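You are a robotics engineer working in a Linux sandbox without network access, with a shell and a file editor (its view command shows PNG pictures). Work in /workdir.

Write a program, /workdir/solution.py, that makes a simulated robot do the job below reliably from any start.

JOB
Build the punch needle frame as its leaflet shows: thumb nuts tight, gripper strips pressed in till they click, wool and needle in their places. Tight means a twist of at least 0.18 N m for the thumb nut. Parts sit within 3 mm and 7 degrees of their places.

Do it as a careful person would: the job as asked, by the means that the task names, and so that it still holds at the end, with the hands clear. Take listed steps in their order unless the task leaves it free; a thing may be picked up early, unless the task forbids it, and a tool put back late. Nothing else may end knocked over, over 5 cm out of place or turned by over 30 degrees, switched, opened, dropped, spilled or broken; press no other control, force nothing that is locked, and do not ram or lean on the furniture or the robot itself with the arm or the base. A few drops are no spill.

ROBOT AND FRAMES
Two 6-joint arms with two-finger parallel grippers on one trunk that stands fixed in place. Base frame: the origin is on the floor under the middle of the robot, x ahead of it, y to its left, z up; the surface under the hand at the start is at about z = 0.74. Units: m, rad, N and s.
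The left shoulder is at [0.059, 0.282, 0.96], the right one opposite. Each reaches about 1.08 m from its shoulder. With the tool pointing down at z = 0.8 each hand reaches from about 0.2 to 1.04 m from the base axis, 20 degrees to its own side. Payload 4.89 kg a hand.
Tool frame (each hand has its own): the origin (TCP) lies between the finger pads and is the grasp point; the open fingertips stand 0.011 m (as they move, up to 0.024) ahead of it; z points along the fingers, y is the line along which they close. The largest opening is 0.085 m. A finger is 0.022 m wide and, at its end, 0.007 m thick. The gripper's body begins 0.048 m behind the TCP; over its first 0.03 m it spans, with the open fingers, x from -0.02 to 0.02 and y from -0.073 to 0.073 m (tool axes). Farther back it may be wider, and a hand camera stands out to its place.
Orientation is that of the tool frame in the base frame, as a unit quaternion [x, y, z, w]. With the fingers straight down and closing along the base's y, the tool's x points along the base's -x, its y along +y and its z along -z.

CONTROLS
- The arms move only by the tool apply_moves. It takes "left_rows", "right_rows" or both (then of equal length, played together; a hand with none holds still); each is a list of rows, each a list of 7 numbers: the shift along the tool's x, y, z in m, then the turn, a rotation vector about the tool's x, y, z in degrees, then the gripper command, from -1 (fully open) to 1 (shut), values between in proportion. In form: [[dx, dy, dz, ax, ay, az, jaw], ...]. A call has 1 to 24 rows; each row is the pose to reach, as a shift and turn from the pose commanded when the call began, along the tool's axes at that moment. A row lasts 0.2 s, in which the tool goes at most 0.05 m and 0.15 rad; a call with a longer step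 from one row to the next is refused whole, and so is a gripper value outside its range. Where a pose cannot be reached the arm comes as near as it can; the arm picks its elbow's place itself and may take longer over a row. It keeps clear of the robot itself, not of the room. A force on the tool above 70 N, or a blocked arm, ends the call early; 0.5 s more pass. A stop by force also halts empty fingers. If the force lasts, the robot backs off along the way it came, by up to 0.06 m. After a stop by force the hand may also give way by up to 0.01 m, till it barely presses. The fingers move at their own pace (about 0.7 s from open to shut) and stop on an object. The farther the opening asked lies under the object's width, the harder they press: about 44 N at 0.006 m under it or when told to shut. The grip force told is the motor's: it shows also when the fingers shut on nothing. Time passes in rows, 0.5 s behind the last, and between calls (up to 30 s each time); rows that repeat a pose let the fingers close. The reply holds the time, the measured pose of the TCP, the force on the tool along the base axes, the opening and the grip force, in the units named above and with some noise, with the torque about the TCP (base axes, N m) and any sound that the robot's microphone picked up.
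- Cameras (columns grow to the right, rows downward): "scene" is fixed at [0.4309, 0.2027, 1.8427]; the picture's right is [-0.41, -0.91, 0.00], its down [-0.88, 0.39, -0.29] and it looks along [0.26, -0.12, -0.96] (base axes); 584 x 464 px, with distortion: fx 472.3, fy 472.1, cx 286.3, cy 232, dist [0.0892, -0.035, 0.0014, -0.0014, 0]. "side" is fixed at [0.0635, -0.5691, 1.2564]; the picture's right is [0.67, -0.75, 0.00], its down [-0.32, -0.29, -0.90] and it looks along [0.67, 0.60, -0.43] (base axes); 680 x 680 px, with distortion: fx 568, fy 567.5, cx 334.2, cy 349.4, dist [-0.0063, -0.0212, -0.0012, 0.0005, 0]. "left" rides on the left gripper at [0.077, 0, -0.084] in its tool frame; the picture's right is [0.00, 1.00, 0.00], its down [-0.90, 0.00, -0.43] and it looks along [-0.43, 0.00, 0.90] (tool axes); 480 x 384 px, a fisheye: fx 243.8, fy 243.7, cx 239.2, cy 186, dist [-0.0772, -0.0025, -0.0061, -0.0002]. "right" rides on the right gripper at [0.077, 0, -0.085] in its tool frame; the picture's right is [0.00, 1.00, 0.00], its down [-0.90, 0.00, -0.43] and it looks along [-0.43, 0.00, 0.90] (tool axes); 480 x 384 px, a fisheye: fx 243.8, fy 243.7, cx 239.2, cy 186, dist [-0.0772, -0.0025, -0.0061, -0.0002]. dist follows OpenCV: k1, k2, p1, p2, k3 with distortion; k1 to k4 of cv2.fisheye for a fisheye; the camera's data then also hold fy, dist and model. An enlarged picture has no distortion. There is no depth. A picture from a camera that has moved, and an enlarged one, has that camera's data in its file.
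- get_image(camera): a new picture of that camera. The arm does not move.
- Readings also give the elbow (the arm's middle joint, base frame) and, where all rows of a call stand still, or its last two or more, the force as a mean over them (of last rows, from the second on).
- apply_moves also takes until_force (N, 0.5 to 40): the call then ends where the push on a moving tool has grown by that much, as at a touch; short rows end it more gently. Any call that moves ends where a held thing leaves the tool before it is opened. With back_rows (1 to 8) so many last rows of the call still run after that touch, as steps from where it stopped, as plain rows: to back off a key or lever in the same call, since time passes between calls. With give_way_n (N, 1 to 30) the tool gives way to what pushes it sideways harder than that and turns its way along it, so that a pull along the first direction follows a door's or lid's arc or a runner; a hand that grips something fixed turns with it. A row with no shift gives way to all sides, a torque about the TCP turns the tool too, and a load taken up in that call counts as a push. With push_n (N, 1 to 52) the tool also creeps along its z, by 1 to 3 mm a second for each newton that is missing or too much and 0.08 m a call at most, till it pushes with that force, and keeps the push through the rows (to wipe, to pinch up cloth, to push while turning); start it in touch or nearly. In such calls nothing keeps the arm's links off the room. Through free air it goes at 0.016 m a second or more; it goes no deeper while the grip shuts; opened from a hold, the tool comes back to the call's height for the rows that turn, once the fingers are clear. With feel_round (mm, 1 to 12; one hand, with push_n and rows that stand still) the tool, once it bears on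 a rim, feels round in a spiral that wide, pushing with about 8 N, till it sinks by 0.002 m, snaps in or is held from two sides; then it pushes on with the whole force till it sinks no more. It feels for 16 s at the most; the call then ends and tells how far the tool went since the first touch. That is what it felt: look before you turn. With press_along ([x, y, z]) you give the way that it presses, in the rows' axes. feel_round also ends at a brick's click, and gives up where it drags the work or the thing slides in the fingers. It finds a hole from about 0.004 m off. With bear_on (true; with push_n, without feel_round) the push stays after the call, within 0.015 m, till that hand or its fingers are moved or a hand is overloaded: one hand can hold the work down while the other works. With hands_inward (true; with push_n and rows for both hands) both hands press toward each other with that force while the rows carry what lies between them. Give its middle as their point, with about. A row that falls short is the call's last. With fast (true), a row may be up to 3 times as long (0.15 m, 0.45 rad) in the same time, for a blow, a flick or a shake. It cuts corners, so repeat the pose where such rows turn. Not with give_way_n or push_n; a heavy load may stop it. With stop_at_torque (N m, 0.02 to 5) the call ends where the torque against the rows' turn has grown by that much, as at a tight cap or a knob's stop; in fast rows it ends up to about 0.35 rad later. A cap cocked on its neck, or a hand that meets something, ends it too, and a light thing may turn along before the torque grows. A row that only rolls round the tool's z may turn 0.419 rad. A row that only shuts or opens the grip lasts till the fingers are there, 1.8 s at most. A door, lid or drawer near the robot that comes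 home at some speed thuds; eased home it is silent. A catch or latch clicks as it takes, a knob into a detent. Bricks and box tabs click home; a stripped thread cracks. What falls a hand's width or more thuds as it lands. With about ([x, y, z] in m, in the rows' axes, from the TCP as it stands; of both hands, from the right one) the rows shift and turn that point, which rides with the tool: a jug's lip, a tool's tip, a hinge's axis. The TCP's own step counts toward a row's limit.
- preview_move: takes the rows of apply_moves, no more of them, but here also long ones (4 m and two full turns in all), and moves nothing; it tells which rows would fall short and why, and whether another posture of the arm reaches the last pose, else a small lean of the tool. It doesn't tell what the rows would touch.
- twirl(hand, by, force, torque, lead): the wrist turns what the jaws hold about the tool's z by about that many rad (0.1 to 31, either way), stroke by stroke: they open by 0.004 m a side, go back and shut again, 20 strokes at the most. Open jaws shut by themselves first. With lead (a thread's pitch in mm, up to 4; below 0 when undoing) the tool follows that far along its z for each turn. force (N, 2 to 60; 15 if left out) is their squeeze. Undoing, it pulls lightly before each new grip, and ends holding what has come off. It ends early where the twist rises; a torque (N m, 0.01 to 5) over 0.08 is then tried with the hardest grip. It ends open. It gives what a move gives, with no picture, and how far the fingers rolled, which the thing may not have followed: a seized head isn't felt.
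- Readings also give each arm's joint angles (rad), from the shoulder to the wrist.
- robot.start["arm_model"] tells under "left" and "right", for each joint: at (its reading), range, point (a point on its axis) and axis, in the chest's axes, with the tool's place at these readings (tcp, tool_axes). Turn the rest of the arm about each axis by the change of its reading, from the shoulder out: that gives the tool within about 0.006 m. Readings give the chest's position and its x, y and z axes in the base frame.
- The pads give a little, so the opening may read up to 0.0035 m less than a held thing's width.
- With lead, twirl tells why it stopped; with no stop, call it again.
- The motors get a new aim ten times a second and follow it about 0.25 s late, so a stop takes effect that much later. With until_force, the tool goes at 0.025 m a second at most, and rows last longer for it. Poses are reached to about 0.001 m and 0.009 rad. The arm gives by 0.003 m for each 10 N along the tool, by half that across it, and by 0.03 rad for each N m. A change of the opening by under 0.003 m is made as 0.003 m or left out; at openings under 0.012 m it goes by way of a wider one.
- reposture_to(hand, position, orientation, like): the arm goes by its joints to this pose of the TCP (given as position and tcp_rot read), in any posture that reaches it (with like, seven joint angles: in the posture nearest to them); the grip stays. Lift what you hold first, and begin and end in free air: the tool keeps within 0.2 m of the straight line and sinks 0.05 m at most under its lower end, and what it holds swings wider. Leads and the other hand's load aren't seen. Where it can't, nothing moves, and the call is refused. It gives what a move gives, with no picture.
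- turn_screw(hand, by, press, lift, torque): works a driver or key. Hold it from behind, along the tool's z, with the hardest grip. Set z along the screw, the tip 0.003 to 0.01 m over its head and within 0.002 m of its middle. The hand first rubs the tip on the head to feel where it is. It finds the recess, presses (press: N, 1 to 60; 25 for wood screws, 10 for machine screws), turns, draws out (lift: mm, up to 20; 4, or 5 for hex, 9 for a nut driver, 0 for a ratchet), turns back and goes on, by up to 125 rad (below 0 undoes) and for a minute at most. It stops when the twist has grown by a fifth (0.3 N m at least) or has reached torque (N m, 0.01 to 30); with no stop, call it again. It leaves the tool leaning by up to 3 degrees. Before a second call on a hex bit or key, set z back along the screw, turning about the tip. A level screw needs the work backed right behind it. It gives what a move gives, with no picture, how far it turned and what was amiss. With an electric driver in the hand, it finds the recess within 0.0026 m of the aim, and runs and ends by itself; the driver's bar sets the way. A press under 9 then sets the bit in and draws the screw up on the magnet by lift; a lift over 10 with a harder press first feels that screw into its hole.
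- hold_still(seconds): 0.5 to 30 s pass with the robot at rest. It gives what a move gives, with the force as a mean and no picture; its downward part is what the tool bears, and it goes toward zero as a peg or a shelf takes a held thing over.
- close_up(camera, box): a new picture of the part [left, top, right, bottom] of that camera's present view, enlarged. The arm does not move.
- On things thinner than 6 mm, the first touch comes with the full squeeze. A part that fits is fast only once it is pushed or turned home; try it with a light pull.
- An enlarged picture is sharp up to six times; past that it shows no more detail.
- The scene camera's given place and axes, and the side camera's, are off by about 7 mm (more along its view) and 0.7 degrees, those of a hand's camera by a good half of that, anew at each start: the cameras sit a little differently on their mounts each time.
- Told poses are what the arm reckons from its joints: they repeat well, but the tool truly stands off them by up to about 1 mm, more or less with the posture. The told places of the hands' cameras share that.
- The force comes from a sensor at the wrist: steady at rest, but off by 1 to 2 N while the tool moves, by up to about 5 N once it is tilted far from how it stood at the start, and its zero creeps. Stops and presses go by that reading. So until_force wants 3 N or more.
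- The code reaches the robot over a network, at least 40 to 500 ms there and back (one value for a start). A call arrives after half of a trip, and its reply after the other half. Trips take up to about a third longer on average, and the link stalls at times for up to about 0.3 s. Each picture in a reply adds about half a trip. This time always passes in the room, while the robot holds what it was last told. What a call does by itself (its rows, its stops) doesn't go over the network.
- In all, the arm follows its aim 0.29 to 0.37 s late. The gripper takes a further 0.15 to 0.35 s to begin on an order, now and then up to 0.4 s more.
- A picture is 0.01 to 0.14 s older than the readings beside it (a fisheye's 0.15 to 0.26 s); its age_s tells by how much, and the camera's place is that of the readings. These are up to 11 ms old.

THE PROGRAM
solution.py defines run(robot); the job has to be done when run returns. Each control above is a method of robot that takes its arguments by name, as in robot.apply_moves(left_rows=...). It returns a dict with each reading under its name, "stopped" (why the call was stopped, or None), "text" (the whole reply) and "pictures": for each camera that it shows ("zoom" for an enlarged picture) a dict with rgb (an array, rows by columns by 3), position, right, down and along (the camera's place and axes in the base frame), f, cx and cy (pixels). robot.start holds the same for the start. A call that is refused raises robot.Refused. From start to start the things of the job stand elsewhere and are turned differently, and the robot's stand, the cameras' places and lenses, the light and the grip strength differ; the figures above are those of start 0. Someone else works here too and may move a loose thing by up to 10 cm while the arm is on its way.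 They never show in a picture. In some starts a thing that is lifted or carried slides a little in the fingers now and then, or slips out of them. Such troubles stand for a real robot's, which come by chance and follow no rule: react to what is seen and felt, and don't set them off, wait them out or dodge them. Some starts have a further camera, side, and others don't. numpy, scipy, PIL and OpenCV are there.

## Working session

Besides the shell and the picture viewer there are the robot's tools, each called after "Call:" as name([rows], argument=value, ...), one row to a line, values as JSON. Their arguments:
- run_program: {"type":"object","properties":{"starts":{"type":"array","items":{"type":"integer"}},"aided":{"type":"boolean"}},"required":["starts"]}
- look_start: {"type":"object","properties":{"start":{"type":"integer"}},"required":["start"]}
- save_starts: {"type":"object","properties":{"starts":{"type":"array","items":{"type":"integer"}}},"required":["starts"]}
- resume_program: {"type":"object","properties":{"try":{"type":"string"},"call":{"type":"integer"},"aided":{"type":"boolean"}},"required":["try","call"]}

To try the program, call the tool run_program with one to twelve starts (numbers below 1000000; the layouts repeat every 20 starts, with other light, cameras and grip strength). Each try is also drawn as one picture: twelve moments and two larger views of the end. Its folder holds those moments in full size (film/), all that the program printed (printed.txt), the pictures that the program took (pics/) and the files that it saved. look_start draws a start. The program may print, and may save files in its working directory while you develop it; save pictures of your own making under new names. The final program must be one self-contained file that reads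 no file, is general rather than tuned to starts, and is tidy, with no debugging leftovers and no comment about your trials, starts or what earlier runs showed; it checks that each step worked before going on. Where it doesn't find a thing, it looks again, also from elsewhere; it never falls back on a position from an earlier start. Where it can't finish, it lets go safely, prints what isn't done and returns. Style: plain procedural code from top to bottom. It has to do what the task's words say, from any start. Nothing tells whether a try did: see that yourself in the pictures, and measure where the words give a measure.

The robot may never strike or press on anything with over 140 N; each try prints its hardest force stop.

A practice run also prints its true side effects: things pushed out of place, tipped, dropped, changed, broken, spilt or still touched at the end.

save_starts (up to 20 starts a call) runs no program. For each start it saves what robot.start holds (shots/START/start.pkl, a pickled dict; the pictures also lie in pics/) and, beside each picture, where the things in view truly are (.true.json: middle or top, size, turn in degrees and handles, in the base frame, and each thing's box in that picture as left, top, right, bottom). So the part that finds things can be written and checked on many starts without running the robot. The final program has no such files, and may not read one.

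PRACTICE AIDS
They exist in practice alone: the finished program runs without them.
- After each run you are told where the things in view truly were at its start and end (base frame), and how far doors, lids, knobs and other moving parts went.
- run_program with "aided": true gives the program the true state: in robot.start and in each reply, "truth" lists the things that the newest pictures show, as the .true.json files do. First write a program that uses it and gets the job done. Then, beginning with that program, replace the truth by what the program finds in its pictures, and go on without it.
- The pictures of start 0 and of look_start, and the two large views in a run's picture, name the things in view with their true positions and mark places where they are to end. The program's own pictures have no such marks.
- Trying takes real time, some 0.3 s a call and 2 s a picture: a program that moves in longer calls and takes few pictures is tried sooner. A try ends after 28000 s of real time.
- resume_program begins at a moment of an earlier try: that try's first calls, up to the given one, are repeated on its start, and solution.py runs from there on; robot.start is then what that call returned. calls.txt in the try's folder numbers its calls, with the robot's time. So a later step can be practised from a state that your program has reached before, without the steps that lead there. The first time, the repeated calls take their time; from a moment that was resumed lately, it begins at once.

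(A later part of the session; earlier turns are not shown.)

```bash
cd /workdir; cat src/p0_shapes.py
```

```text
"""Builds the punch needle frame of the leaflet with two arms, guided by the hand cameras.

Poses are 4 x 4 matrices in the robot's base frame. Every thing is a set of simple blocks, which
serve both to find it in a picture and to keep the hands clear of it.
"""
import itertools
from contextlib import suppress
from functools import lru_cache

import cv2
import numpy as np
from numpy.linalg import inv, norm
from scipy.optimize import least_squares, linprog
from scipy.spatial.transform import Rotation


class Setback(Exception):
    """A step did not come out as planned."""


# ---------------------------------------------------------------- geometry

def pose(place=(0, 0, 0), turn=(0, 0, 0)):
    """A pose from its place and its rotation vector."""
    T = np.eye(4)
    T[:3, :3] = Rotation.from_rotvec(turn).as_matrix()
    T[:3, 3] = place
    return T


def flat(x, y, z, yaw=0.0):
    """An upright pose."""
    return pose((x, y, z), (0, 0, yaw))


def put(T, points):
    """Points of the frame T, in the frame around it."""
    return np.asarray(points, float) @ T[:3, :3].T + T[:3, 3]


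def turn_of(T):
    return Rotation.from_matrix(T[..., :3, :3]).as_rotvec()


def shifted(T, shift):
    T = T.copy()
    T[..., :3, 3] += shift
    return T


def turned(T, turn, about):
    """The pose after a turn (base axes) about a point."""
    return pose(about, turn) @ shifted(T, -np.asarray(about))


def unit(v):
    return v / np.maximum(norm(v, axis=-1, keepdims=True), 1e-12)


def grid(*axes):
    """All combinations of the values, one in each row."""
    return np.stack(np.meshgrid(*axes, indexing="ij"), -1).reshape(-1, len(axes))


def box(length, width, bottom, top, x=0, y=0):
    """A block, from sizes in mm: its middle, its half sizes in m, and 0 for square."""
    return np.array([x, y, (bottom + top) / 2, length / 2, width / 2, (top - bottom) / 2, 0]) / 1000


def rod(across, bottom, top, x=0, y=0, tapering_to=None):
    """An upright round block: as a box, with the lower and upper radius, and 1 for round."""
    return box(across, tapering_to or across, bottom, top, x, y) + [0, 0, 0, 0, 0, 0, 1]


def lathe(*profile):
    """The round blocks of a turned part, from pairs of diameter and height in mm."""
    return [rod(d0, z0, z1, tapering_to=d1) for (d0, z0), (d1, z1) in zip(profile, profile[1:]) if z1 > z0]


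def pack(bodies):
    """The blocks of (blocks, pose) pairs as arrays of middles, axes, half sizes and roundness."""
    blocks = np.vstack([b for b, _ in bodies])
    half, is_round = blocks[:, 3:6].copy(), blocks[:, 6] > 0
    half[is_round, :2] = half[is_round, :2].mean(1, keepdims=True)
    return (np.vstack([put(T, b[:, :3]) for b, T in bodies]),
            np.vstack([np.tile(T[:3, :3], (len(b), 1, 1)) for b, T in bodies]), half, is_round)


def largest(triples):
    return np.maximum(np.maximum(triples[..., 0], triples[..., 1]), triples[..., 2])


def distances(packed, points):
    """How far each point lies outside each block; negative inside."""
    middle, axes, half, is_round = packed
    local = np.abs((points - middle[:, None]) @ axes)
    local[is_round, :, 0] = norm(local[is_round, :, :2], axis=-1)
    local[is_round, :, 1] = 0
    over = local - half[:, None]
    return np.sqrt(np.maximum(over, 0) ** 2 @ np.ones(3)) + np.minimum(largest(over), 0)


def near(packed, point, radius):
    """The blocks within radius of a point."""
    keep = distances(packed, np.reshape(point, (1, 3)))[:, 0] < radius
    return tuple(a[keep] for a in packed)


def hidden(packed, points, eye, skin):
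    """Which points the blocks, thinned by skin, hide from the eye."""
    middle, axes, half, is_round = packed
    half = np.maximum(half[:, None] - skin, 1e-5)
    start, ray = (points - middle[:, None]) @ axes, (eye - points) @ axes + 1e-12
    a, b = (-half - start) / ray, (half - start) / ray
    enter, leave = np.minimum(a, b), np.maximum(a, b)
    s, r = start[is_round, :, :2], ray[is_round, :, :2]
    square = (r * r).sum(-1)
    mid = -(s * r).sum(-1) / square
    chord = np.sqrt(np.maximum(mid ** 2 - ((s * s).sum(-1) - half[is_round, :, 0] ** 2) / square, 0))
    enter[is_round, :, :2], leave[is_round, :, :2] = (mid - chord)[..., None], (mid + chord)[..., None]
    return (np.minimum(-largest(-leave), 1) > np.maximum(largest(enter), 0)).any(0)


def shell(block, spacing, inset=0.0):
    """Points on the faces of a block, moved inward by inset."""
    half = np.maximum(block[3:6] - inset, 1e-6)
    counts = np.ceil(2 * half / spacing - 0.01).astype(int) + 1
    points = grid(*[np.linspace(-1, 1, n) for n in counts])
    points = points[np.abs(points).max(1) == 1]
    if block[6]:
        rim = np.abs(points[:, :2]).max(1, keepdims=True)
        radius = np.interp(points[:, 2:], [-1, 1], half[:2])
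        return block[:3] + np.c_[unit(points[:, :2]) * rim * radius, points[:, 2] * half[2]]
    return block[:3] + points * half


def stroke(a, b, spacing):
    """Points along a straight edge, each with the edge's direction."""
    count = max(2, round(norm(b - a) / spacing))
    along = (np.arange(count)[:, None] + 0.5) / count
    return np.c_[a + along * (b - a), np.tile(unit(b - a), (count, 1))]


def block_edges(block, spacing):
    """Points, directions and outward directions along the edges of a block."""
    middle, half, found = block[:3], block[3:6], []
    if block[6]:
        for side, radius in zip((-1, 1), half[:2]):
            angles = np.linspace(0, 2 * np.pi, max(16, int(6.3 * radius / spacing)), endpoint=False)
            out = np.c_[np.cos(angles), np.sin(angles), 0 * angles]
            up = np.array([0, 0, side])
            found.append(np.c_[middle + radius * out + up * half[2], np.cross(up, out), out, 0 * out + up])
        return np.vstack(found)
    for axis, sign_v, sign_w in itertools.product(range(3), (-1, 1), (-1, 1)):
        u, v, w = np.roll(np.eye(3), -axis, 0) * [[1], [sign_v], [sign_w]]
        line = stroke(middle + (v + w - u) * half, middle + (v + w + u) * half, spacing)
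        found.append(np.c_[line, np.tile(np.r_[v, w], (len(line), 1))])
    return np.vstack(found)


def resting(hull, T):
    """The pose T, shifted so that the hull's lowest point is on the floor and its middle over the origin."""
    low, high = put(T, hull).min(0), put(T, hull).max(0)
    return shifted(T, np.r_[-(low + high)[:2] / 2, -low[2]])


WOOD = ((0.03, -0.02, -0.25), (0.1, 0.14, 0.7))


def model(solids, holes=(), tint=WOOD, folds=2, tumbles=(), rims=None):
    """A kind of thing. tint: its log red/green, blue/green and green against the base's wood,
    and their spreads. folds: in how many turns about its z it is the same. tumbles: how it may lie
    when upset. rims: the only edges of a smoothly turned part, as diameters and heights."""
    solids = np.array(solids)
    own = pack([(solids, np.eye(4))])
    hull = np.vstack([shell(b, 0.012) for b in solids])
    size = np.ptp(hull, axis=0).max()
    spacing = np.clip(size / 80, 0.0012, 0.003)
    edges = np.vstack([block_edges(b, spacing) for b in solids])
    for a, b in ((1, -1), (-1, 1)):
        beside = edges[:, :3] + 3e-4 * (a * edges[:, 6:9] + b * edges[:, 9:])
        edges = edges[distances(own, beside).min(0) > 0]
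    if rims:
        edges = np.vstack([np.split(block_edges(rod(across, z, z), spacing), 2)[0] for across, z in rims])
    skin = np.vstack([shell(b, np.clip(size / 30, 0.003, 0.01 if size > 0.28 else 0.005)) for b in solids])
    skin = skin[norm(skin[:, None] - edges[:, :3], axis=-1).min(1) > 0.002]
    skin = skin[(distances(own, skin) < 1e-4).sum(0) <= 1]
    for hole in holes:
        rim = block_edges(hole, spacing / 2)
        edges = np.vstack([edges, rim[np.abs(rim[:, 2] - hole[2]) > hole[5] - 1e-6]])
        skin = skin[distances(pack([(hole[None], np.eye(4))]), skin)[0] > 0.001]
    rests = [resting(hull, pose(turn=turn)) for turn in ((0, 0, 0), *tumbles)]
    return dict(solids=solids, own=own, hull=hull, balls=np.c_[hull, 0 * hull[:, 0]], size=size, spacing=spacing,
                edges=edges[:, :6], skin=skin, core=np.vstack([shell(b, size / 12, 0.0015) for b in solids]),
                tint=np.array(tint), folds=folds, rests=rests, middle=(hull.min(0) + hull.max(0)) / 2)


def tray(length, width, height):
    walls = [box(5, width, 0, height, x=s * (length - 5) / 2) for s in (-1, 1)]
    walls += [box(length - 10, 5, 0, height, y=s * (width - 5) / 2) for s in (-1, 1)]
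    return model([box(length - 10, width - 10, 0, 6), *walls])


# ---------------------------------------------------------------- the kit

TABLE = 0.74
UP = np.array([0, 0, 1.0])
TOPPLED = ((0, np.pi / 2, 0),)
ROLLED = ((np.pi / 2, 0, 0), (np.pi, 0, 0))
CORNERS = [(x, y) for y in (85, -85) for x in (-147, 83)]
SPINDLE_HOLE, NEEDLE_HOLDER = (135, 60), (135, -60)
SOCKETS = [("leg", flat(x, -0.085, 0.01)) for x in (-0.108, -0.036, 0.036, 0.108)]
SOCKETS += [("spindle", flat(0.1, 0.015, 0.009)), ("needle", flat(0.1, -0.03, 0.01))]
LOOSE_PARTS = {"wool": 1, "nut": 4, "long strip": 2, "short strip": 2, "long rail": 2, "short rail": 2}
FIXTURES = ("base", "wide tray", "narrow tray")
TEAL = ((-0.6, 0.3, -0.5), (0.2, 0.14, 0.7))
KINDS = {
    "base": model([box(340, 220, -24, 0), rod(28, 0, 22, *NEEDLE_HOLDER)],
                  [box(20.7, 20.7, -18, 0, x, y) for x, y in CORNERS]
                  + [rod(10.5, -19, 0, *SPINDLE_HOLE), rod(10.5, 0, 22, *NEEDLE_HOLDER)],
                  tint=((0, 0, -0.1), (0.22, 0.25, 0.9)), folds=1),
    "wide tray": tray(310, 250, 15.5),
    "narrow tray": tray(342, 80.5, 14),
    "rack": model([box(260, 36, 6, 28, 0, -85), box(28, 28, 6, 28, 100, 15), box(28, 28, 6, 46, 100, -30)]),
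    "leg": model([box(20, 20, 0, 18), box(26, 26, 18, 92), rod(6, 92, 126)],
                 tint=((0.12, -0.11, -0.3), (0.09, 0.13, 0.6)), folds=4, tumbles=TOPPLED),
    "spindle": model([rod(10, 0, 85)], tint=((0.08, 0.02, -0.95), (0.1, 0.16, 0.55)), folds=12, tumbles=TOPPLED),
    "long rail": model([box(260, 30, 0, 10), box(200, 30, 10, 20)],
                       [box(157, 13, 14, 20), rod(7.5, 0, 10, -115), rod(7.5, 0, 10, 115)],
                       tint=((0.13, -0.1, -0.42), (0.09, 0.12, 0.6)), tumbles=ROLLED),
    "short rail": model([box(140, 30, 0, 10), box(200, 30, 10, 20)],
                        [box(96, 13, 14, 20), rod(7.5, 10, 20, -85), rod(7.5, 10, 20, 85)],
                        tint=((0.31, -0.22, -0.75), (0.11, 0.22, 0.6)), tumbles=ROLLED),
    "nut": model([rod(18, 0, 4), rod(27.6, 4, 16)], [rod(6.5, 0, 16)],
                 tint=((-0.12, 0.28, -1.15), (0.14, 0.2, 0.6)), folds=12, tumbles=ROLLED),
    "stud": model(lathe((6, 112.5), (6, 125), (4, 126)), tint=((0, 0, 0), (9, 9, 9)), rims=((6, 125), (4, 126))),
    "long strip": model([box(155, 12, 0, 14)], tint=TEAL, tumbles=ROLLED[:1]),
    "short strip": model([box(95, 12, 0, 14)], tint=TEAL, tumbles=ROLLED[:1]),
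    "wool": model(lathe((46, 0), (54, 4), (54, 37), (44, 42)), [rod(13.7, 0, 42)],
                  tint=((0.57, -0.28, -0.65), (0.18, 0.28, 0.6)), folds=12, tumbles=TOPPLED),
    "needle": model(lathe((1.5, 0), (3.3, 6), (3.3, 22), (5, 22), (9.3, 26), (9.3, 35.5), (13.7, 35.5), (20.2, 41),
                          (18.7, 53), (21, 75), (17.9, 102), (20.3, 112.5), (13.6, 118.7)),
                    tint=((0.03, -0.9, -0.05), (0.13, 0.42, 0.6)), folds=12, tumbles=TOPPLED, rims=[(13.6, 118.7)]),
}

# ---------------------------------------------------------------- what is known of the room

things, lost = [], []  # the things whose poses are known; parts that have gone astray


def add(name, T):
    """A new thing. hand and grip tell who holds it and how, origin where it was taken from; seat is
    its pose on the base once it is mounted, ideal the pose that it is meant to have there.
    A stray is an unclear find of a search, and may be a mistake as long as it has not been held."""
    things.append(dict(name=name, kind=KINDS[name], pose=T, hand=None, grip=None, seat=None, ideal=None,
                       origin=T, trouble=0, stray=False))
    return things[-1]


def forget(thing):
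    things[:] = [t for t in things if t is not thing]


def lose(thing):
    """Notes that a part is no longer where it was thought to be."""
    forget(thing)
    lost.append(thing)


def named(*names):
    return [t for t in things if t["name"] in names]


def riders(thing):
    """What is mounted on a thing."""
    return [t for t in things if t["seat"] is not None] if thing["name"] == "base" else []


def move(thing, T):
    """Gives a thing a new pose, with what is mounted on it."""
    thing["pose"] = T
    for rider in riders(thing):
        rider["pose"] = T @ rider["seat"]


def held_by(hand):
    return next((t for t in things if t["hand"] == hand), None)


def middle_of(thing):
    return put(thing["pose"], thing["kind"]["middle"])


def length_of(thing):
    """The level direction in which a thing lies; for one that stands, straight ahead."""
    length = thing["pose"][:3, 2 if thing["kind"]["folds"] > 2 else 0]
    return unit(length * [1, 1, 0] * np.copysign(1, length[0])) if abs(length[2]) < 0.7 else np.array([1.0, 0, 0])


def obstacles(left_out=None, more=()):
    """The table, the leaflet that leans behind the base, and the things that are not held."""
    bodies = [(box(4000, 4000, -100, 0)[None], flat(0, 0, TABLE)), *more]
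    for base in named("base"):
        bodies.append((box(560, 20, 0, 320, y=10)[None], base["pose"] @ pose((0, 0.13, -0.024), (-0.47, 0, 0))))
    return pack(bodies + [(t["kind"]["solids"], t["pose"]) for t in things if not t["hand"] and t is not left_out])


def is_over(fixture, points):
    """Which points lie over the floor of a tray, or over the base."""
    slab = fixture["kind"]["solids"][0]
    return (np.abs(put(inv(fixture["pose"]), points)[..., :2]) < slab[3:5]).all(-1)


def floor_at(points):
    """The height of the table, tray floor or base under each point."""
    heights = np.full(len(points), TABLE)
    for fixture in named(*FIXTURES):
        heights[is_over(fixture, np.c_[points[:, :2], heights])] = TABLE + 2 * fixture["kind"]["solids"][0, 5]
    return heights


def top_at(points, reach):
    """The height of the highest thing within reach of each point, studs and other thin parts aside."""
    middle, axes, half, is_round = pack([(t["kind"]["solids"], t["pose"]) for t in things if not t["hand"]])
    tops = (middle[:, 2] + (np.abs(axes[:, 2]) * half).sum(1)) * (half[:, 0] > 0.006)
    is_near = distances((middle * [1, 1, 0], axes, half, is_round), points * [1, 1, 0]) < reach
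    return (tops[:, None] * is_near).max(0)


def come_to_rest(kind, T):
    """The pose of a thing that is laid, as at T, on whatever there is at about that height or below."""
    points, middle = put(T, np.vstack([kind["hull"], kind["edges"][::2, :3]])), put(T, kind["middle"])
    packed, ground = near(obstacles(), middle, kind["size"]), floor_at(points)
    for height in np.arange(TABLE + 0.007, points[:, 2].min() + 0.045, 0.002) if len(packed[0]) else ():
        ground[distances(packed, np.c_[points[:, :2], 0 * ground + height]).min(0) < 0] = height + 0.001
    arms = np.c_[0 * ground + 1, (points - middle)[:, :2]]
    lift, dx, dy = linprog([1, 0, 0], -arms, points[:, 2] - ground, bounds=[(-1, 1), (-0.5, 0.5), (-0.5, 0.5)]).x
    return shifted(turned(T, (dy, -dx, 0), middle), lift * UP)


def sunk_in(thing, other):
    """How much of a thing would lie inside another."""
    points = put(inv(other["pose"]) @ thing["pose"], thing["kind"]["core"])
    return (distances(other["kind"]["own"], points).min(0) < 0).mean()


def has_room(thing):
    """Whether a thing can be where it seems to be, beside the things that are known."""
    in_socket = thing["pose"][2, 2] > 0.9 and thing["name"] in dict(SOCKETS)
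    return all(max(sunk_in(thing, t), sunk_in(t, thing)) < 0.2 for t in things
               if t is not thing and not (in_socket and t["name"] == "rack"))
```

```bash
cd /workdir; sed -n 225,290p src/p2_see.py
```

```text
    def where(points, shifts):
        """The shrunk picture's pixels of the points, for each of the shifts."""
        local = [np.add.outer(a, b, dtype=np.float32) for a, b in zip(put(view, shifts).T, view[:3, :3] @ points.T)]
        zoom, centre = np.float32(picture["f"] * scale) / local[2], np.float32((picture["centre"] + 0.5) * scale - 0.5)
        return local[0] * zoom + centre[0], local[1] * zoom + centre[1]

    def read(image, at):
        return cv2.remap(image, *at, cv2.INTER_NEAREST)

    found, rests = [], kind["rests"][:None if upset else 1]
    slopes = (0.4, 0.65) if upset and kind["size"] > 0.15 else ()
    leaning = [resting(kind["hull"], pose(turn=(0, slope, 0)) @ rest) for slope in slopes for rest in rests]
    for k, rest in enumerate(rests + leaning):
        upright = rest[2, 2] > 0.99
        span = 2 * np.pi / (kind["folds"] if upright else 1)
        extent = norm(put(rest, kind["hull"])[:, :2], axis=1).max()
        count = 1 if upright and kind["folds"] > 4 else int(span * extent / step / 1.5) + 1
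        yaws = np.linspace(0, span, count, endpoint=False)
        hopeful, inside = sample(alike_nearby, np.hstack(where(put(rest, [kind["middle"]]), spots)))
        places = spots[inside & (hopeful > 0.5) & (beside_tall | (k < len(rests)))]
        tiles = np.floor((places[:, :2] - around[:2]) / max(0.08, extent) + 0.5) @ [1, 100]
        for tile, yaw in itertools.product(np.unique(tiles), yaws):
            shifts = places[tiles == tile]
            T = flat(0, 0, 0, yaw) @ rest
            local_eye = put(inv(T), eye[:3, 3] - shifts.mean(0))
            skin = kind["skin"][::len(kind["skin"]) // 60 + 1]
            at = where(put(T, skin[~hidden(kind["own"], skin, local_eye, 0.0003)]), shifts)
            colour = np.minimum(read(alike, at).sum(1) / np.maximum(read(free, at).sum(1), 1) / 0.7, 1)
            shifts, colour = shifts[colour > 0.5], colour[colour > 0.5]
            if not len(shifts):
                continue
            edges = outline(kind, local_eye)
            edges = edges[::len(edges) // 70 + 1]
            at = where(put(T, edges[:, :3]), shifts)
            ahead = where(put(T, edges[:, :3] + 1e-3 * edges[:, 3:]), shifts[:1])
            direction = np.rint(np.arctan2(at[0][:1] - ahead[0], ahead[1] - at[1][:1]) * 8 / np.pi) % 8
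            shown = read(free, at)
            edge = (read(clear, (at[0], at[1] + direction * len(free))) * shown).sum(1)
            scores = colour * edge / np.maximum(shown.sum(1), 0.8 * len(edges))
            found += [(scores[i], k, shifted(T, shifts[i])) for i in np.argsort(-scores)[:40] if scores[i] > 0.25]
    best, tried, sides = [], [], []
    for score, k, T in sorted(found, key=lambda entry: -entry[0]):
        wanted = len(best) < 10 or sides.count(k) < 2
        if wanted and all(norm((T - S)[:3, 3]) > 4 * step or (T * S)[:3, :3].sum() < 2.7 for S in tried):
            tried.append(T)
            if all(sunk_in(dict(kind=kind, pose=T), other) < 0.35 for other in named(*HOLDS)):
                best.append((score, T))
                sides.append(k)
    return best


def upset_guesses(picture, name, around, radius):
    """The guesses for an upset thing, also as it would come to rest along the same line of sight."""
    kind, eye = KINDS[name], eye_of(picture)[:3, 3]
    for score, T in guesses(picture, name, around, radius, True):
        if kind["size"] > 0.15 and abs(T[2, 0]) > 0.3:
            upper = kind["balls"][put(T, kind["hull"])[:, 2] > put(T, kind["middle"])[2]]
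            if clearance(obstacles(), T, upper, 0.015) < 0.015:
                yield score, T
            continue
        rested, middle = come_to_rest(kind, T), put(T, kind["middle"])
        lift = (put(rested, kind["middle"]) - middle)[2]
        if lift > -0.015:
            yield score, T
        if abs(lift) > 0.002:
```

```bash
cd /workdir; cat src/p3_plan.py
```

```text
# ---------------------------------------------------------------- planning

# Where a part may be held: the point (mm), the axis across which the fingers close (3 is from corner to corner),
# the width there, and how far the fingertips may reach past the point.
RAIL_HOLDS = [((x, 0, 10), 1, 30, (7, 3, -1)) for x in (0, -35, 35, -65, 65)]
RAIL_HOLDS += [((x, 0, 10), 2, 20, (10, 4)) for x in (0, -35, 35)]
STRIP_HOLDS = [((x, 0, z), axis, width, (4, 2, -1.5))
               for x in (0, -16, 16, -32, 32, -58, 58) for z, axis, width in ((7, 1, 12), (8, 2, 16))]
HOLDS = {
    "leg": [((0, 0, z), 1, 26, (14, 8, 2)) for z in (80, 55, 32)] + [((0, 0, z), 3, 36, (9, 3)) for z in (80, 55)],
    "spindle": [((0, 0, z), 1, 10, (12, 2, -2)) for z in (70, 45, 14)],
    "needle": [((0, 0, 100), 1, 20, (18,)), ((0, 0, 72), 1, 21, (8, 2)), ((0, 0, 42), 1, 20.5, (8, 2))],
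    "wool": [((0, 0, 23), 1, 54, (12, 6))],
    "nut": [((0, 0, 10), axis, 27, (7, 4, 1)) for axis in (1, 0)],
    "long rail": RAIL_HOLDS, "short rail": RAIL_HOLDS, "long strip": STRIP_HOLDS, "short strip": STRIP_HOLDS,
}
# How deep each part goes onto or into its place.
DEPTHS = {"leg": 0.018, "spindle": 0.019, "needle": 0.036, "wool": 0.066, "nut": 0.008,
          "long rail": 0.034, "short rail": 0.024, "long strip": 0.005, "short strip": 0.005}
SETTING_DOWN, MID_TABLE = 0.02, (0.55, 0.03)
# How far above its place a part stands before it is turned or pressed home.
PROUD = {"nut": 0.006, "long strip": 0.0014, "short strip": 0.0014}


def hover(depth):
    """The height over a place from which a part is aimed at it."""
    return max(depth + 0.02, 0.038)


@lru_cache
def grasps_of(name):
    """The tool poses in a part's frame that hold it, with their widths and what speaks against each."""
    kind, found = KINDS[name], []
    pad = grid(np.linspace(-0.01, 0.01, 6), [0], np.linspace(-0.029, -0.001, 15))
    for (point, axis, width, bites), tilt, flip in itertools.product(HOLDS[name], np.arange(24), (0, np.pi)):
        point, width = np.array(point) / 1000, width / 1000
        across = ((0, 0, np.pi / 2), (0, 0, 0), (np.pi / 2, 0, 0), (0, 0, np.pi / 4))[axis]
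        at = pose(point, across) @ DOWN @ pose(turn=(0, tilt * np.pi / 12, 0))
        for bite in bites:
            tips = at @ flat(0, 0, bite / 1000, flip)
            grasp = tips @ pose((0, 0, -fingertip(width)))
            cover = (distances(kind["own"], put(tips, pad)).min(0) < 0).mean()
            if cover > 0.06 and clearance(kind["own"], grasp, gripper_balls(width + 0.006), 0.002) >= 0.002:
                lever = norm(np.cross(point - kind["middle"], UP))
                low = abs(point[2] - HOLDS[name][0][0][2] / 1000)
                found.append((grasp, width, 0.6 * (1 - min(cover / 0.35, 1)) + 6 * lever + 2 * low + (axis == 3)))
    return [np.array(column) for column in zip(*found)]


def twins(thing, T):
    """The poses in which the thing is the same as at T."""
    folds = thing["kind"]["folds"]
    return [T @ flat(0, 0, 0, 2 * np.pi * k / folds) for k in range(folds)]


def rate_grasps(hand, thing, T, lift, grasps=None):
    """For each grasp, with the thing at T or a twin of it: the least cost (inf if the hand cannot
    come there and rise by lift), with that twin and the opening to come and go with.
    Grasps that are given are taken already, and need less room to spare."""
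    poses, widths, _ = grasps or grasps_of(thing["name"])
    needed = 0.0002 if grasps else 0.001
    costs, choices = np.full(len(poses), np.inf), [None] * len(poses)
    room = obstacles(thing)
    around = near(room, T[:3, 3], 0.3)
    with_it = near(obstacles(thing, [(thing["kind"]["solids"], T)]), T[:3, 3], 0.3)
    for twin in twins(thing, T):
        tools = twin @ poses
        spare, roll, _, joints = posture(hand, tools)
        spare = np.minimum(spare, posture(hand, shifted(tools, lift * UP))[0])
        lean = np.arccos(np.clip(-tools[:, 2, 2], -1, 1))
        ease = lean + 0.04 * roll ** 2 + 25 * np.maximum(0.012 - spare, 0)
        for k in np.flatnonzero((spare > needed) & (lean < 1.1) & (ease < costs)):
            if arm_clearance(room, joints[k:k + 1])[0] < 0.01:
                continue
            shut = clearance(around, tools[k], gripper_balls(widths[k]), 0.003)
            for slack in (0.006, 0.003, 0.0017) if shut > needed else ():
                balls, gap = gripper_balls(widths[k] + 2 * slack), shut
                for height in (0, 0.015, 0.04, 0.07):
                    if gap > needed:
                        gap = clearance(with_it, shifted(tools[k], min(height, lift) * UP), balls, gap)
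                cost = ease[k] + 300 * (0.003 - gap) + 40 * (0.006 - slack) + 0.6 * (slack < 0.003)
                if gap > needed and cost < costs[k]:
                    costs[k], choices[k] = cost, (twin, widths[k] + 2 * slack)
                if gap >= shut:
                    break
    return costs, choices


def meeting(giver, thing, first, second):
    """A pose for a part in the air at which both hands can hold it with those grasps, or None."""
    between = unit(second[:3, 2] - first[:3, 2]) * HANDS[giver]
    onto_y = pose(turn=unit(np.cross(between, [0, 1, 1e-6])) * np.arccos(np.clip(between[1], -1, 1)))
    centre, packed = named("base")[0]["pose"][:3, 3], obstacles(thing)
    options = []
    for height, yaw, spin in itertools.product((0.9, 0.96, 1.02), (0, -0.4, 0.4), np.arange(18) * np.pi / 9):
        T = flat(0, 0, 0, yaw) @ pose(turn=(0, spin, 0)) @ onto_y
        T = shifted(T, [centre[0] - 0.16, 0.05, height] - put(T, (first + second)[:3, 3] / 2))
        options.append((abs(yaw) + 10 * height + (T @ first)[2, 2] + (T @ second)[2, 2], T))
    for _, T in sorted(options, key=lambda pair: pair[0]):
        if clearance(packed, T, thing["kind"]["balls"], 0.03) < 0.03:
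            continue
        for hand, grasp in ((giver, first), (OTHER[giver], second)):
            tools = np.array([T @ grasp, T @ grasp @ pose((0, 0, -0.07))])
            spare, _, _, joints = posture(hand, tools)
            if (spare.min() < 0.01 or tools[0, 2, 2] > 0.05 or arm_clearance(packed, joints).min() < 0.02
                    or clearance(packed, tools[0], gripper_balls(0.04), 0.02) < 0.02):
                break
        else:
            return T
    return None


def can_share(first, first_width, second, second_width):
    """Whether a second hand can come in, hold on and let the first one go."""
    if first[:3, 2] @ second[:3, 2] > 0.26:
        return False
    blocks = pack([(gripper(first_width + extra), first) for extra in (0, 0.012)])
    return all(clearance(blocks, second @ pose((0, 0, -back)), gripper_balls(second_width + extra), 0.003) >= 0.003
               for back, extra in ((0, 0), (0, 0.012), (0.02, 0.012), (0.04, 0.012)))


def route(thing, goal, depth, passing=False, picks=None):
    """The cheapest way to take a thing to the goal, in one hand or passing it to the other; or None."""
    poses, widths, flaws = grasps_of(thing["name"])
    picks = picks or {hand: rate_grasps(hand, thing, thing["pose"], 0.05) for hand in HANDS}
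    puts = {hand: rate_grasps(hand, thing, goal, hover(depth) + 0.005)[0] + flaws for hand in HANDS}
    options = []
    for hand, (costs, _) in picks.items():
        if passing:
            in_line = np.abs(poses[:, :3, 2] @ poses[:, :3, 2].T)
            totals = (costs + flaws)[:, None] + puts[OTHER[hand]] + 1 + 1.5 * in_line
        else:
            totals = np.where(np.eye(len(costs)), costs + puts[hand], np.inf)
        options += [(totals[i, j], hand, i, j) for i, j in zip(*np.nonzero(totals < np.inf))]
    for cost, hand, i, j in sorted(options)[:4000]:
        if not passing or (can_share(poses[i], widths[i], poses[j], widths[j])
                           and meeting(hand, thing, poses[i], poses[j]) is not None):
            twin, opening = picks[hand][1][i]
            return dict(cost=cost, hand=hand, twin=twin, opening=opening, grasp=poses[i], width=widths[i],
                        second=(poses[j], widths[j]) if passing else None, goal=goal, depth=depth)
    return None


def resting_places(thing, rest=None):
    """Poses, with their depths, where a thing can be put down for a while; mid-table ones first."""
    kind, base, packed = thing["kind"], named("base")[0], obstacles(thing)
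    if thing["name"] == "leg" and rest is None:
        for x, y in CORNERS:
            T = base["pose"] @ flat(x / 1000, y / 1000, -0.018)
            if not any(norm((leg["pose"] - T)[:2, 3]) < 0.02 for leg in named("leg")):
                yield T, DEPTHS["leg"]
    rest = kind["rests"][1 if thing["name"] in ("leg", "spindle", "needle") else 0] if rest is None else rest
    places = []
    framed = any("rail" in t["name"] for t in riders(base))
    for holder in named(*FIXTURES[framed:]):
        slab = holder["kind"]["solids"][0]
        for x, y, yaw in grid(*[np.arange(-3, 4) * half / 3.5 for half in slab[3:5]], (0, np.pi / 2)):
            T = holder["pose"] @ flat(x, y, slab[2] + slab[5], yaw) @ rest
            if (np.abs(put(inv(holder["pose"]) @ T, kind["hull"])[:, :2]) < slab[3:5] - 0.014).all():
                places.append(T)
    balls = kind["balls"]
    for T in sorted(places, key=lambda T: norm(T[:2, 3] - MID_TABLE)):
        if clearance(packed, shifted(T, 0.02 * UP), balls, 0.018) >= 0.018 and all(
                clearance(pack([(t["kind"]["solids"], t["pose"])]), T, balls, 0.018) >= 0.018
                for t in things if t is not thing and t["name"] not in FIXTURES):
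            yield T, SETTING_DOWN


def plan(thing, goal):
    """The next carry that gets a thing to the goal: straight there, by way of a resting place
    that both hands reach, or from hand to hand; failing these, one that brings it nearer. None if there is none."""
    picks = {hand: rate_grasps(hand, thing, thing["pose"], 0.05) for hand in HANDS}
    if all(costs.min() == np.inf for costs, _ in picks.values()):
        return None
    depth = DEPTHS[thing["name"]]
    ways = [route(thing, goal, depth, picks=picks)]
    for passing in (False, True):
        if passing and not any(ways):
            ways.append(route(thing, goal, depth, True, picks))
        for place, place_depth in itertools.islice(resting_places(thing), 4):
            if any(way and way["cost"] < 1.6 for way in ways) or (passing and any(ways)):
                break
            first = route(thing, place, place_depth, passing, picks)
            before, thing["pose"] = thing["pose"], place
            then = first and route(thing, goal, depth)
            thing["pose"] = before
            if then:
                ways.append(dict(first, cost=first["cost"] + then["cost"] + 0.6))
    for rest in thing["kind"]["rests"] * (not any(ways)):
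        for place, place_depth in itertools.islice(resting_places(thing, rest), 4):
            if norm(place[:2, 3] - MID_TABLE) < norm(middle_of(thing)[:2] - MID_TABLE) - 0.05:
                ways.append(route(thing, place, place_depth, picks=picks))
    return min(filter(None, ways), key=lambda way: way["cost"], default=None)


def finger_on(thing, shift=(0, 0, 0), alongs=(0, -0.3, 0.3), asides=(0, -0.003, 0.003, -0.006, 0.006)):
    """The hand and the tool pose with which shut fingertips bear on a thing's top, and can move by shift; or None.
    They may be off its middle by those shares of its length, and aside."""
    hull, packed, balls = put(thing["pose"], thing["kind"]["hull"]), obstacles(thing), gripper_balls(0)
    length, corners, options = length_of(thing), np.vstack([shell(block, 0.05) for block in gripper(0)[:2]]), []
    for along, aside, lean, yaw in itertools.product(alongs, asides, LEANS, COMPASS):
        point = middle_of(thing) + along * thing["kind"]["size"] * length
        point[2] = hull[norm((hull - point)[:, :2], axis=1) < 0.015, 2].max()
        T = pose(turn=lean) @ flat(0, 0, 0, yaw + np.arcsin(length[1])) @ DOWN
        tips = put(T, corners)
        T = shifted(T, point + aside * np.cross(UP, length) - tips[tips[:, 2] < tips[:, 2].min() + 1e-4].mean(0))
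        cost = norm(lean) * (1 + 500 * abs(aside)) + abs(along) + 20 * abs(aside)
        options += [(cost + np.dot(apart(aim[hand], T), (0.3, 0.03)), hand, T) for hand in HANDS]
    for _, hand, T in sorted(options, key=lambda option: option[0]):
        sliding = [T, *slide(T, shifted(T, shift), 0.012)]
        way = np.array([shifted(S, height * UP) for S in sliding for height in (0, 0.04)])
        spare, roll, _, joints = posture(hand, way)
        if (spare.min() > 0.005 and np.abs(roll).max() < 2.4 and arm_clearance(packed, joints).min() > 0.01
                and all(clearance(packed, S, balls, 0.002) >= 0.002 for S in way)):
            return hand, T
    return None


def plan_slide(thing):
    """For a thing that the fingers cannot get around: the hand, its pose on the thing, and the shift
    that slides it to where they can. None if there is no such way."""
    start, packed, balls = thing["pose"], obstacles(thing), thing["kind"]["balls"]
    front = min(put(t["pose"], t["kind"]["hull"])[:, 0].min() for t in named(*FIXTURES))
    axes = np.array([length_of(thing), np.cross(UP, length_of(thing))])
    sizes = (np.array([0, 20, 40, 60, 90, 120]), np.array([0, 3, 6, 10, 15, 22, 40, 70]))
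    shifts = grid(*[np.unique([-size, size]) / 1000 for size in sizes]) @ axes
    ways = []
    for shift in sorted(shifts, key=norm)[1:]:
        path, middle = slide(start, shifted(start, shift), 0.005), middle_of(thing) + shift
        if (middle[0] < front or np.ptp(floor_at(np.array([middle, middle - shift])))
                or any(clearance(packed, shifted(T, 0.003 * UP), balls, 0) < -0.0005 for T in path)):
            continue
        cost = min(rate_grasps(hand, thing, path[-1], 0.05)[0].min() for hand in HANDS)
        finger = cost < np.inf and finger_on(thing, shift)
        if finger:
            ways.append((cost + 3 * norm(shift), (*finger, shift)))
        if len(ways) > 7:
            break
    return min(ways, key=lambda way: way[0])[1] if ways else None


def plan_room(thing, holder):
    """As plan_slide, for easing a tray away, once, from a thing that is wedged beside it."""
    local, half = put(inv(holder["pose"]), middle_of(thing))[:2], holder["kind"]["hull"].max(0)[:2]
    side = np.argmax(np.abs(local) - half)
    shift = -0.03 * np.sign(local[side]) * holder["pose"][:3, side]
    others = [(t["kind"]["solids"], t["pose"]) for t in things if not is_over(holder, middle_of(t))]
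    free = distances(pack(others), put(shifted(holder["pose"], shift), holder["kind"]["hull"])).min() > 0.002
    finger = free and not holder["trouble"] and 0 < abs(local[side]) - half[side] < 0.03 and finger_on(holder, shift)
    return (*finger, shift) if finger else None
```

```bash
cd /workdir; sed -n 1,330p src/p4_job.py
```

```text
# ---------------------------------------------------------------- handling

def close_on(hand, thing, grasp, width):
    """Shuts the fingers on a thing and checks that they hold it."""
    squeeze = 0.0045 if thing["name"] == "wool" else 0.007
    opening = set_jaws(hand, width - squeeze)
    if abs(opening - width) > 0.0038 or readings[hand + "_grip_force"] < 3:
        set_jaws(hand, width + 0.012)
        raise Setback(f"the fingers missed the {thing['name']}")
    thing.update(hand=hand, grip=inv(grasp), width=width, seat=None, stray=False)


def check_grip(hand, thing, in_view=True):
    """Measures how a thing sits in the hand, which it may have slid or swung in. One that need not be
    in view is taken to sit as before, unless it shows."""
    pads = tool[hand] @ pose((0, 0, 0.012))
    before, hull = thing["pose"], put(thing["pose"], thing["kind"]["hull"])
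    picture = snap(hand, hull[norm(hull - pads[:3, 3], axis=1) < 0.11], 0.012)
    if not in_view and share_shown(picture, thing) < 0.2:
        return
    starts, fits = [before], []
    if in_view and measure([picture], thing, HELD[:1], pads) < 0.6:
        starts.append(scan_along(picture, thing, pads))
    for thing["pose"] in starts:
        fits.append((measure([picture], thing, HELD, pads) - 0.08 * len(fits), thing["pose"]))
    score, thing["pose"] = max(fits, key=lambda pair: pair[0])
    if score < (0.35 if in_view else 0.55):
        thing["pose"] = before
        if in_view:
            raise Setback(f"the {thing['name']} does not show in the hand")
    thing["grip"] = inv(tool[hand]) @ thing["pose"]


def take_hold(thing, way):
    """Takes a last look, comes down over the thing by feel and grips it."""
    hand, grasp = way["hand"], way["grasp"]
    thing["pose"] = thing["origin"] = way["twin"]
    set_jaws(hand, way["opening"])
    travel(hand, viewpoint(hand, middle_of(thing), 0.19 + 0.3 * thing["kind"]["size"], thing["pose"] @ grasp))
    leeway = (0.003, 0.003, 0.0007, 0.002, 0.002, 0.02 if thing["kind"]["folds"] < 5 else 1e-4)
    try:
        if settle([picture_of(hand, thing)], thing, leeway, (0.003, 0.003, 0, 0, 0, 0), 4) < GOOD:
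            raise Setback(f"the {thing['name']} has been moved")
        above = shifted(thing["pose"] @ grasp, 0.045 * UP)
        travel(hand, above)
        trim(hand, above)
        if feel(hand, -0.045 * UP) > 0.002:
            raise Setback(f"the fingers met something on their way to the {thing['name']}")
        close_on(hand, thing, grasp, way["width"])
    except Setback:
        lose(thing)
        raise


def drag(hand, on_top, shift, force):
    """Slides what lies under the shut fingertips at that pose."""
    set_jaws(hand, 0)
    travel(hand, shifted(on_top, 0.03 * UP))
    trim(hand, shifted(on_top, 0.03 * UP))
    touched = 0.001 < feel(hand, -0.04 * UP, 4) < 0.014
    if touched:
        press(hand, force, 4.6, shift)
    follow(hand, slide(aim[hand], shifted(aim[hand], 0.03 * UP), 0.01))
    if not touched:
        raise Setback("the fingertips did not find what they were to slide")


def make_room(thing):
    """Slides a thing to where the fingers can get around it, or else a tray away from it."""
    way = plan_slide(thing)
    if way:
        drag(*way, 7)
        return move(thing, shifted(thing["pose"], way[2]))
    for holder in named("wide tray", "narrow tray"):
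        way = plan_room(thing, holder)
        if way:
            holder["trouble"] += 1
            drag(*way, 22)
            return check_trays()
    raise Setback(f"there is no way to take the {thing['name']}")


def trim(hand, target, about=None):
    """Takes out most of what the arm has missed of a target pose, caring most for the point about."""
    about = target[:3, 3] if about is None else about
    for turning in (True, False):
        turn = turn_of(target @ inv(tool[hand]))
        turn *= turning * np.interp(norm(turn), (0.004, 0.0041, 0.008, 0.02), (0, 0.4, 0.4, 0.9))
        missed = about - put(tool[hand] @ inv(target), about)
        if norm(missed) > 0.0004 or turn.any():
            missed *= np.interp(norm(missed), (0.0006, 0.0015), (0.6, 1))
            follow(hand, [shifted(turned(aim[hand], turn, about), missed)])


def let_go(hand, opening, away):
    """Opens the fingers and moves the hand away."""
    thing = held_by(hand)
    if thing:
        thing["hand"] = None
    set_jaws(hand, opening)
    follow(hand, slide(aim[hand], shifted(aim[hand], away), 0.012))


def pass_over(giver, thing, grasp, width):
    """Passes a thing to the other hand, which takes it with that grasp."""
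    taker, first, first_width = OTHER[giver], inv(thing["grip"]), thing["width"]
    T = meeting(giver, thing, first, grasp)
    if T is None:
        raise Setback("the hands cannot meet")
    travel(giver, T @ first)
    check_grip(giver, thing)
    set_jaws(taker, width + 0.012)
    target = thing["pose"] @ grasp
    travel(taker, target @ pose((0, 0, -0.06)), alone=False)
    trim(taker, target @ pose((0, 0, -0.06)))
    try:
        if feel(taker, 0.06 * target[:3, 2]) > 0.002:
            raise Setback("the hands met too early")
        close_on(taker, thing, grasp, width)
    except Setback:
        follow(taker, slide(aim[taker], aim[taker] @ pose((0, 0, -0.06)), 0.012))
        raise
    let_go(giver, first_width + 0.012, -0.06 * aim[giver][:3, 2])
    park(giver)
    check_grip(taker, thing)


def check_base(hand, pictures):
    """Measures the base anew; if it is not where it was, looks for it from farther off."""
    base = named("base")[0]
    before = base["pose"] = flat(*base["pose"][:2, 3], TABLE + 0.024, turn_of(base["pose"])[2])
    if settle(pictures, base, (0.002, 0.002, 0.0007, 0.001, 0.001, 0.01), (0.004, 0.004, 0, 0, 0, 0.02), 2) > GOOD:
        return True
    move(base, before)
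    relocate(look(hand, before[:3, 3], 0.45, 0.28), base)
    return False


HOSTS = {"nut": "leg", "wool": "spindle", "long strip": "long rail", "short strip": "short rail"}
ANCHORS = {"leg": [(0, 0, 0.126)], "spindle": [(0, 0, 0.085)],
           "long rail": [(-0.07, 0, 0.02), (0.07, 0, 0.02)], "short rail": [(-0.04, 0, 0.02), (0.04, 0, 0.02)]}


def hosts_of(name, ideal):
    """The mounted parts that a part at this place of the base goes onto."""
    return [t for t in named(HOSTS.get(name)) if t["seat"] is not None
            and (np.abs((inv(ideal) @ t["ideal"])[:2, 3]) < [KINDS[name]["size"] / 2, 0.015]).all()]


def goal_of(name, ideal):
    """Where a part is to be set down: over its place on the base, following the parts that it goes onto."""
    hosts = hosts_of(name, ideal)
    if hosts:
        planned, found = (np.vstack([put(t[key], ANCHORS[t["name"]]) for t in hosts]) for key in ("ideal", "seat"))
        (ax, ay, _), (bx, by, _) = planned[-1] - planned[0], found[-1] - found[0]
        turn = np.arctan2(ax * by - ay * bx, ax * bx + ay * by) * UP
        ideal = shifted(turned(ideal, turn, planned.mean(0)), (found - planned).mean(0) * [1, 1, 0])
    return shifted(named("base")[0]["pose"] @ ideal, PROUD.get(name, 0) * UP)


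def check_host(hand, host):
    """Measures a mounted part that another is to go onto; of a leg, the tip of its stud. False if it is not clear."""
    seen = dict(host, kind=KINDS["stud"]) if host["name"] == "leg" else dict(host)
    picture = picture_of(hand, seen, 0.01 if host["name"] == "leg" else 0.02)
    forget(host)
    if host["name"] == "leg":
        score = settle([picture], seen, SWAYING, (0.002, 0.002, 0, 0, 0, 0), 30, enough=0.9)
    else:
        score = refit([picture], seen, (0.0005, 0.0005, 0.0002, 0.003, 0.003, 0.005), 0.0015)
    things.append(host)
    if score > GOOD:
        host.update(pose=seen["pose"], seat=inv(named("base")[0]["pose"]) @ seen["pose"])
    return score > CLEAR


def take_aim(hand, thing, ideal):
    """From above a place on the base: measures the held thing, the base and the parts there.
    False if the hand had to go away to find the base."""
    check_grip(hand, thing)
    picture = snap(hand, put(named("base")[0]["pose"] @ ideal, grid((-0.14, 0.14), (-0.14, 0.14), [0])), 0)
    if not check_base(hand, [picture]):
        return False
    for host in hosts_of(thing["name"], ideal):
        if not check_host(hand, host) and thing["name"] == "nut":
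            out_of_the_way = shifted(aim[hand], -0.025 * unit(aim[hand][:3, 0] * [1, 1, 0]))
            if posture(hand, out_of_the_way[None])[0] > 0:
                travel(hand, out_of_the_way)
                check_host(hand, host)
    return True


def still_to_go(thing, goal):
    """How far a thing is above the goal, where it is most so."""
    return (put(thing["pose"], thing["kind"]["hull"]) - put(goal, thing["kind"]["hull"]))[:, 2].max()


def work_in(hand, thing, goal):
    """Feels round for the hole under a light push, and pushes on, as long as that gains ground
    and the thing does not swing away in the fingers."""
    before = np.inf
    while not clicked(thing):
        check_grip(hand, thing, in_view=False)
        if not 0.0025 < still_to_go(thing, goal) < before - 0.002 or apart(thing["pose"], goal)[1] > 0.2:
            break
        before = still_to_go(thing, goal)
        press(hand, 10, 1, feel_round=3)
        feel(hand, -max(still_to_go(thing, goal) + 0.004, 0.001) * UP)


def tap_on(hand, nut, goal, spread):
    """Taps a nut on the tip of its stud, each time where it is likeliest to fit, until it slips on to the thread.
    The heights at which it touches tell how far it was misjudged along the line of sight."""
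    sight, first = middle_of(nut) - (tool[hand] @ LENS)[:3, 3], (nut["pose"] - goal)[2, 3]
    sight = sight / sight[2]
    likeliest = np.clip(sight * (first - 0.0075), -0.002, 0.002) * [1, 1, 0]
    spots = grid(*[np.arange(-25, 26) * 0.0002] * 2, [0])
    odds = np.exp(-0.5 * (norm(spots - likeliest, axis=1) / spread) ** 2)
    for _ in range(16):
        *missed, height = (nut["pose"] - goal)[:3, 3]
        if height < max(0.0025, first - 0.0055):
            nut["pose"] = shifted(nut["pose"], sight * (0.0005 - height))
            nut["grip"] = inv(tool[hand]) @ nut["pose"]
            return
        odds *= 1 - 0.9 * np.exp(-0.5 * (norm(spots[:, :2] - missed, axis=1) / 0.0006) ** 2)
        lifted = shifted(aim[hand], 0.0025 * UP)
        follow(hand, [lifted, shifted(lifted, spots[odds.argmax()] - [*missed, 0])])
        feel(hand, -(height + 0.008) * UP)


def lower(hand, thing, goal, depth):
    """Lowers a held thing into or onto the goal by feel. Returns the opening to let go with,
    and whether the thing was felt to go all the way."""
    ideal = inv(named("base")[0]["pose"]) @ goal if thing["ideal"] is None else thing["ideal"]
    onto_stud = thing["name"] == "nut" and depth == DEPTHS["nut"]
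    for attempt, aside in enumerate((0, 0) if onto_stud else (0, 0.002, -0.002, 0.004, -0.004), 1):
        as_held = [np.array([inv(thing["grip"])]), [thing["width"]], None]
        costs, choices = rate_grasps(hand, thing, goal, hover(depth), as_held)
        if costs[0] == np.inf:
            raise Setback(f"the {thing['name']} cannot be put there as it is held")
        goal, opening = choices[0]
        ideal = min(twins(thing, ideal), key=lambda T: apart(named("base")[0]["pose"] @ T, goal)[1])
        travel(hand, shifted(goal, hover(depth) * UP) @ inv(thing["grip"]))
        if floor_at(goal[None, :3, 3])[0] > TABLE + 0.02:
            found = take_aim(hand, thing, ideal)
            goal = goal_of(thing["name"], ideal)
            if not found:
                continue
        entry = shifted(goal, (depth + 0.004) * UP + aside * unit(aim[hand][:3, 0] * [1, 1, 0])) @ inv(thing["grip"])
        follow(hand, slide(aim[hand], entry, 0.008))
        trim(hand, entry, goal[:3, 3])
        feel(hand, -(depth + 0.01) * UP)
        if onto_stud:
            tap_on(hand, thing, goal, 0.0012 * attempt)
        else:
            work_in(hand, thing, goal)
        left = still_to_go(thing, goal)
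        if clicked(thing) or left < depth / 2 or not rise(hand, depth + 0.012 - (thing["pose"] - goal)[2, 3]):
            return opening, abs(left) < 0.0025
    raise Setback(f"the {thing['name']} does not go in")


def misplacement(thing, ideal):
    """How far a thing is from its place on the base: at its middle, in height at its ends, and in angle."""
    place, kind = named("base")[0]["pose"] @ ideal, thing["kind"]
    place = min(twins(thing, place), key=lambda T: apart(thing["pose"], T)[1])
    askew = apart(thing["pose"], place)[1] if kind["folds"] < 5 else np.arccos(np.clip(thing["pose"][2, 2], -1, 1))
    height = np.abs(put(thing["pose"], kind["hull"]) - put(place, kind["hull"]))[:, 2].max()
    return norm((middle_of(thing) - put(place, kind["middle"]))[:2]), height, askew


def confirm(hand, thing, felt):
    """Looks whether a part that was let go sits in its place; more sharply unless it was felt to."""
    pictures = two_views(hand, thing, 0.07)
    if not check_base(hand, pictures):
        raise Setback("the base did not show where it was")
    thing["pose"] = shifted(goal_of(thing["name"], thing["ideal"]), -PROUD.get(thing["name"], 0) * UP)
    score = measure(pictures, thing, LYING[:1 if felt else None])
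    off, high, askew = misplacement(thing, thing["ideal"])
    if score < GOOD or off > 0.0045 or high > 0.0026 or askew > 0.1:
        raise Setback(f"the {thing['name']} does not sit in its place")


def count_in(thing):
    """Counts a part as mounted; a rail keeps the place that it was seen to have."""
    base, ideal = named("base")[0], thing["ideal"]
    seen = inv(base["pose"]) @ thing["pose"]
    thing["seat"] = flat(*seen[:2, 3], ideal[2, 3], turn_of(seen)[2]) if "rail" in thing["name"] else ideal
    move(base, base["pose"])


def carry(thing, way):
    """Carries a thing as planned and lowers it; returns the hand that holds it, and what lower returns."""
    take_hold(thing, way)
    if not rise(way["hand"], 0.05):
        let_go(way["hand"], way["opening"], 0.04 * UP)
        raise Setback(f"the {thing['name']} is stuck")
    check_grip(way["hand"], thing)
    if way["second"]:
        pass_over(way["hand"], thing, *way["second"])
    return thing["hand"], *lower(thing["hand"], thing, way["goal"], way["depth"])


def set_down(hand, thing):
    """Puts a held thing back, or on a free place; failing that, sets it down there just as it is held."""
    thing["ideal"], places = None, list(itertools.islice(resting_places(thing), 8))
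    for place, depth in [(thing["origin"], max(DEPTHS[thing["name"]], SETTING_DOWN)), *places]:
        with suppress(Setback):
            if held_by(hand):
                return let_go(hand, lower(hand, thing, place, depth)[0], 0.04 * UP)
    for place, _ in places[::-1]:
        with suppress(Setback):
            if held_by(hand):
                travel(hand, shifted(aim[hand], place[:3, 3] + 0.1 * UP - middle_of(thing)))
                break
    if held_by(hand):
        feel(hand, (TABLE - middle_of(thing)[2]) * UP)
        lose(thing)
        let_go(hand, thing["width"] + 0.012, 0.03 * UP)


def regroup():
    """After a setback: lifts the hands, sees whether the base or a tray has moved, and empties the hands."""
    for hand in HANDS:
        with suppress(Setback):
            if tool[hand][2, 3] < 0.89:
                rise(hand, 0.91 - tool[hand][2, 3])
    with suppress(Setback):
        hand = "right" if held_by("left") else "left"
        check_base(hand, [look(hand, named("base")[0]["pose"][:3, 3], 0.42, 0.22)])
    check_trays()
```

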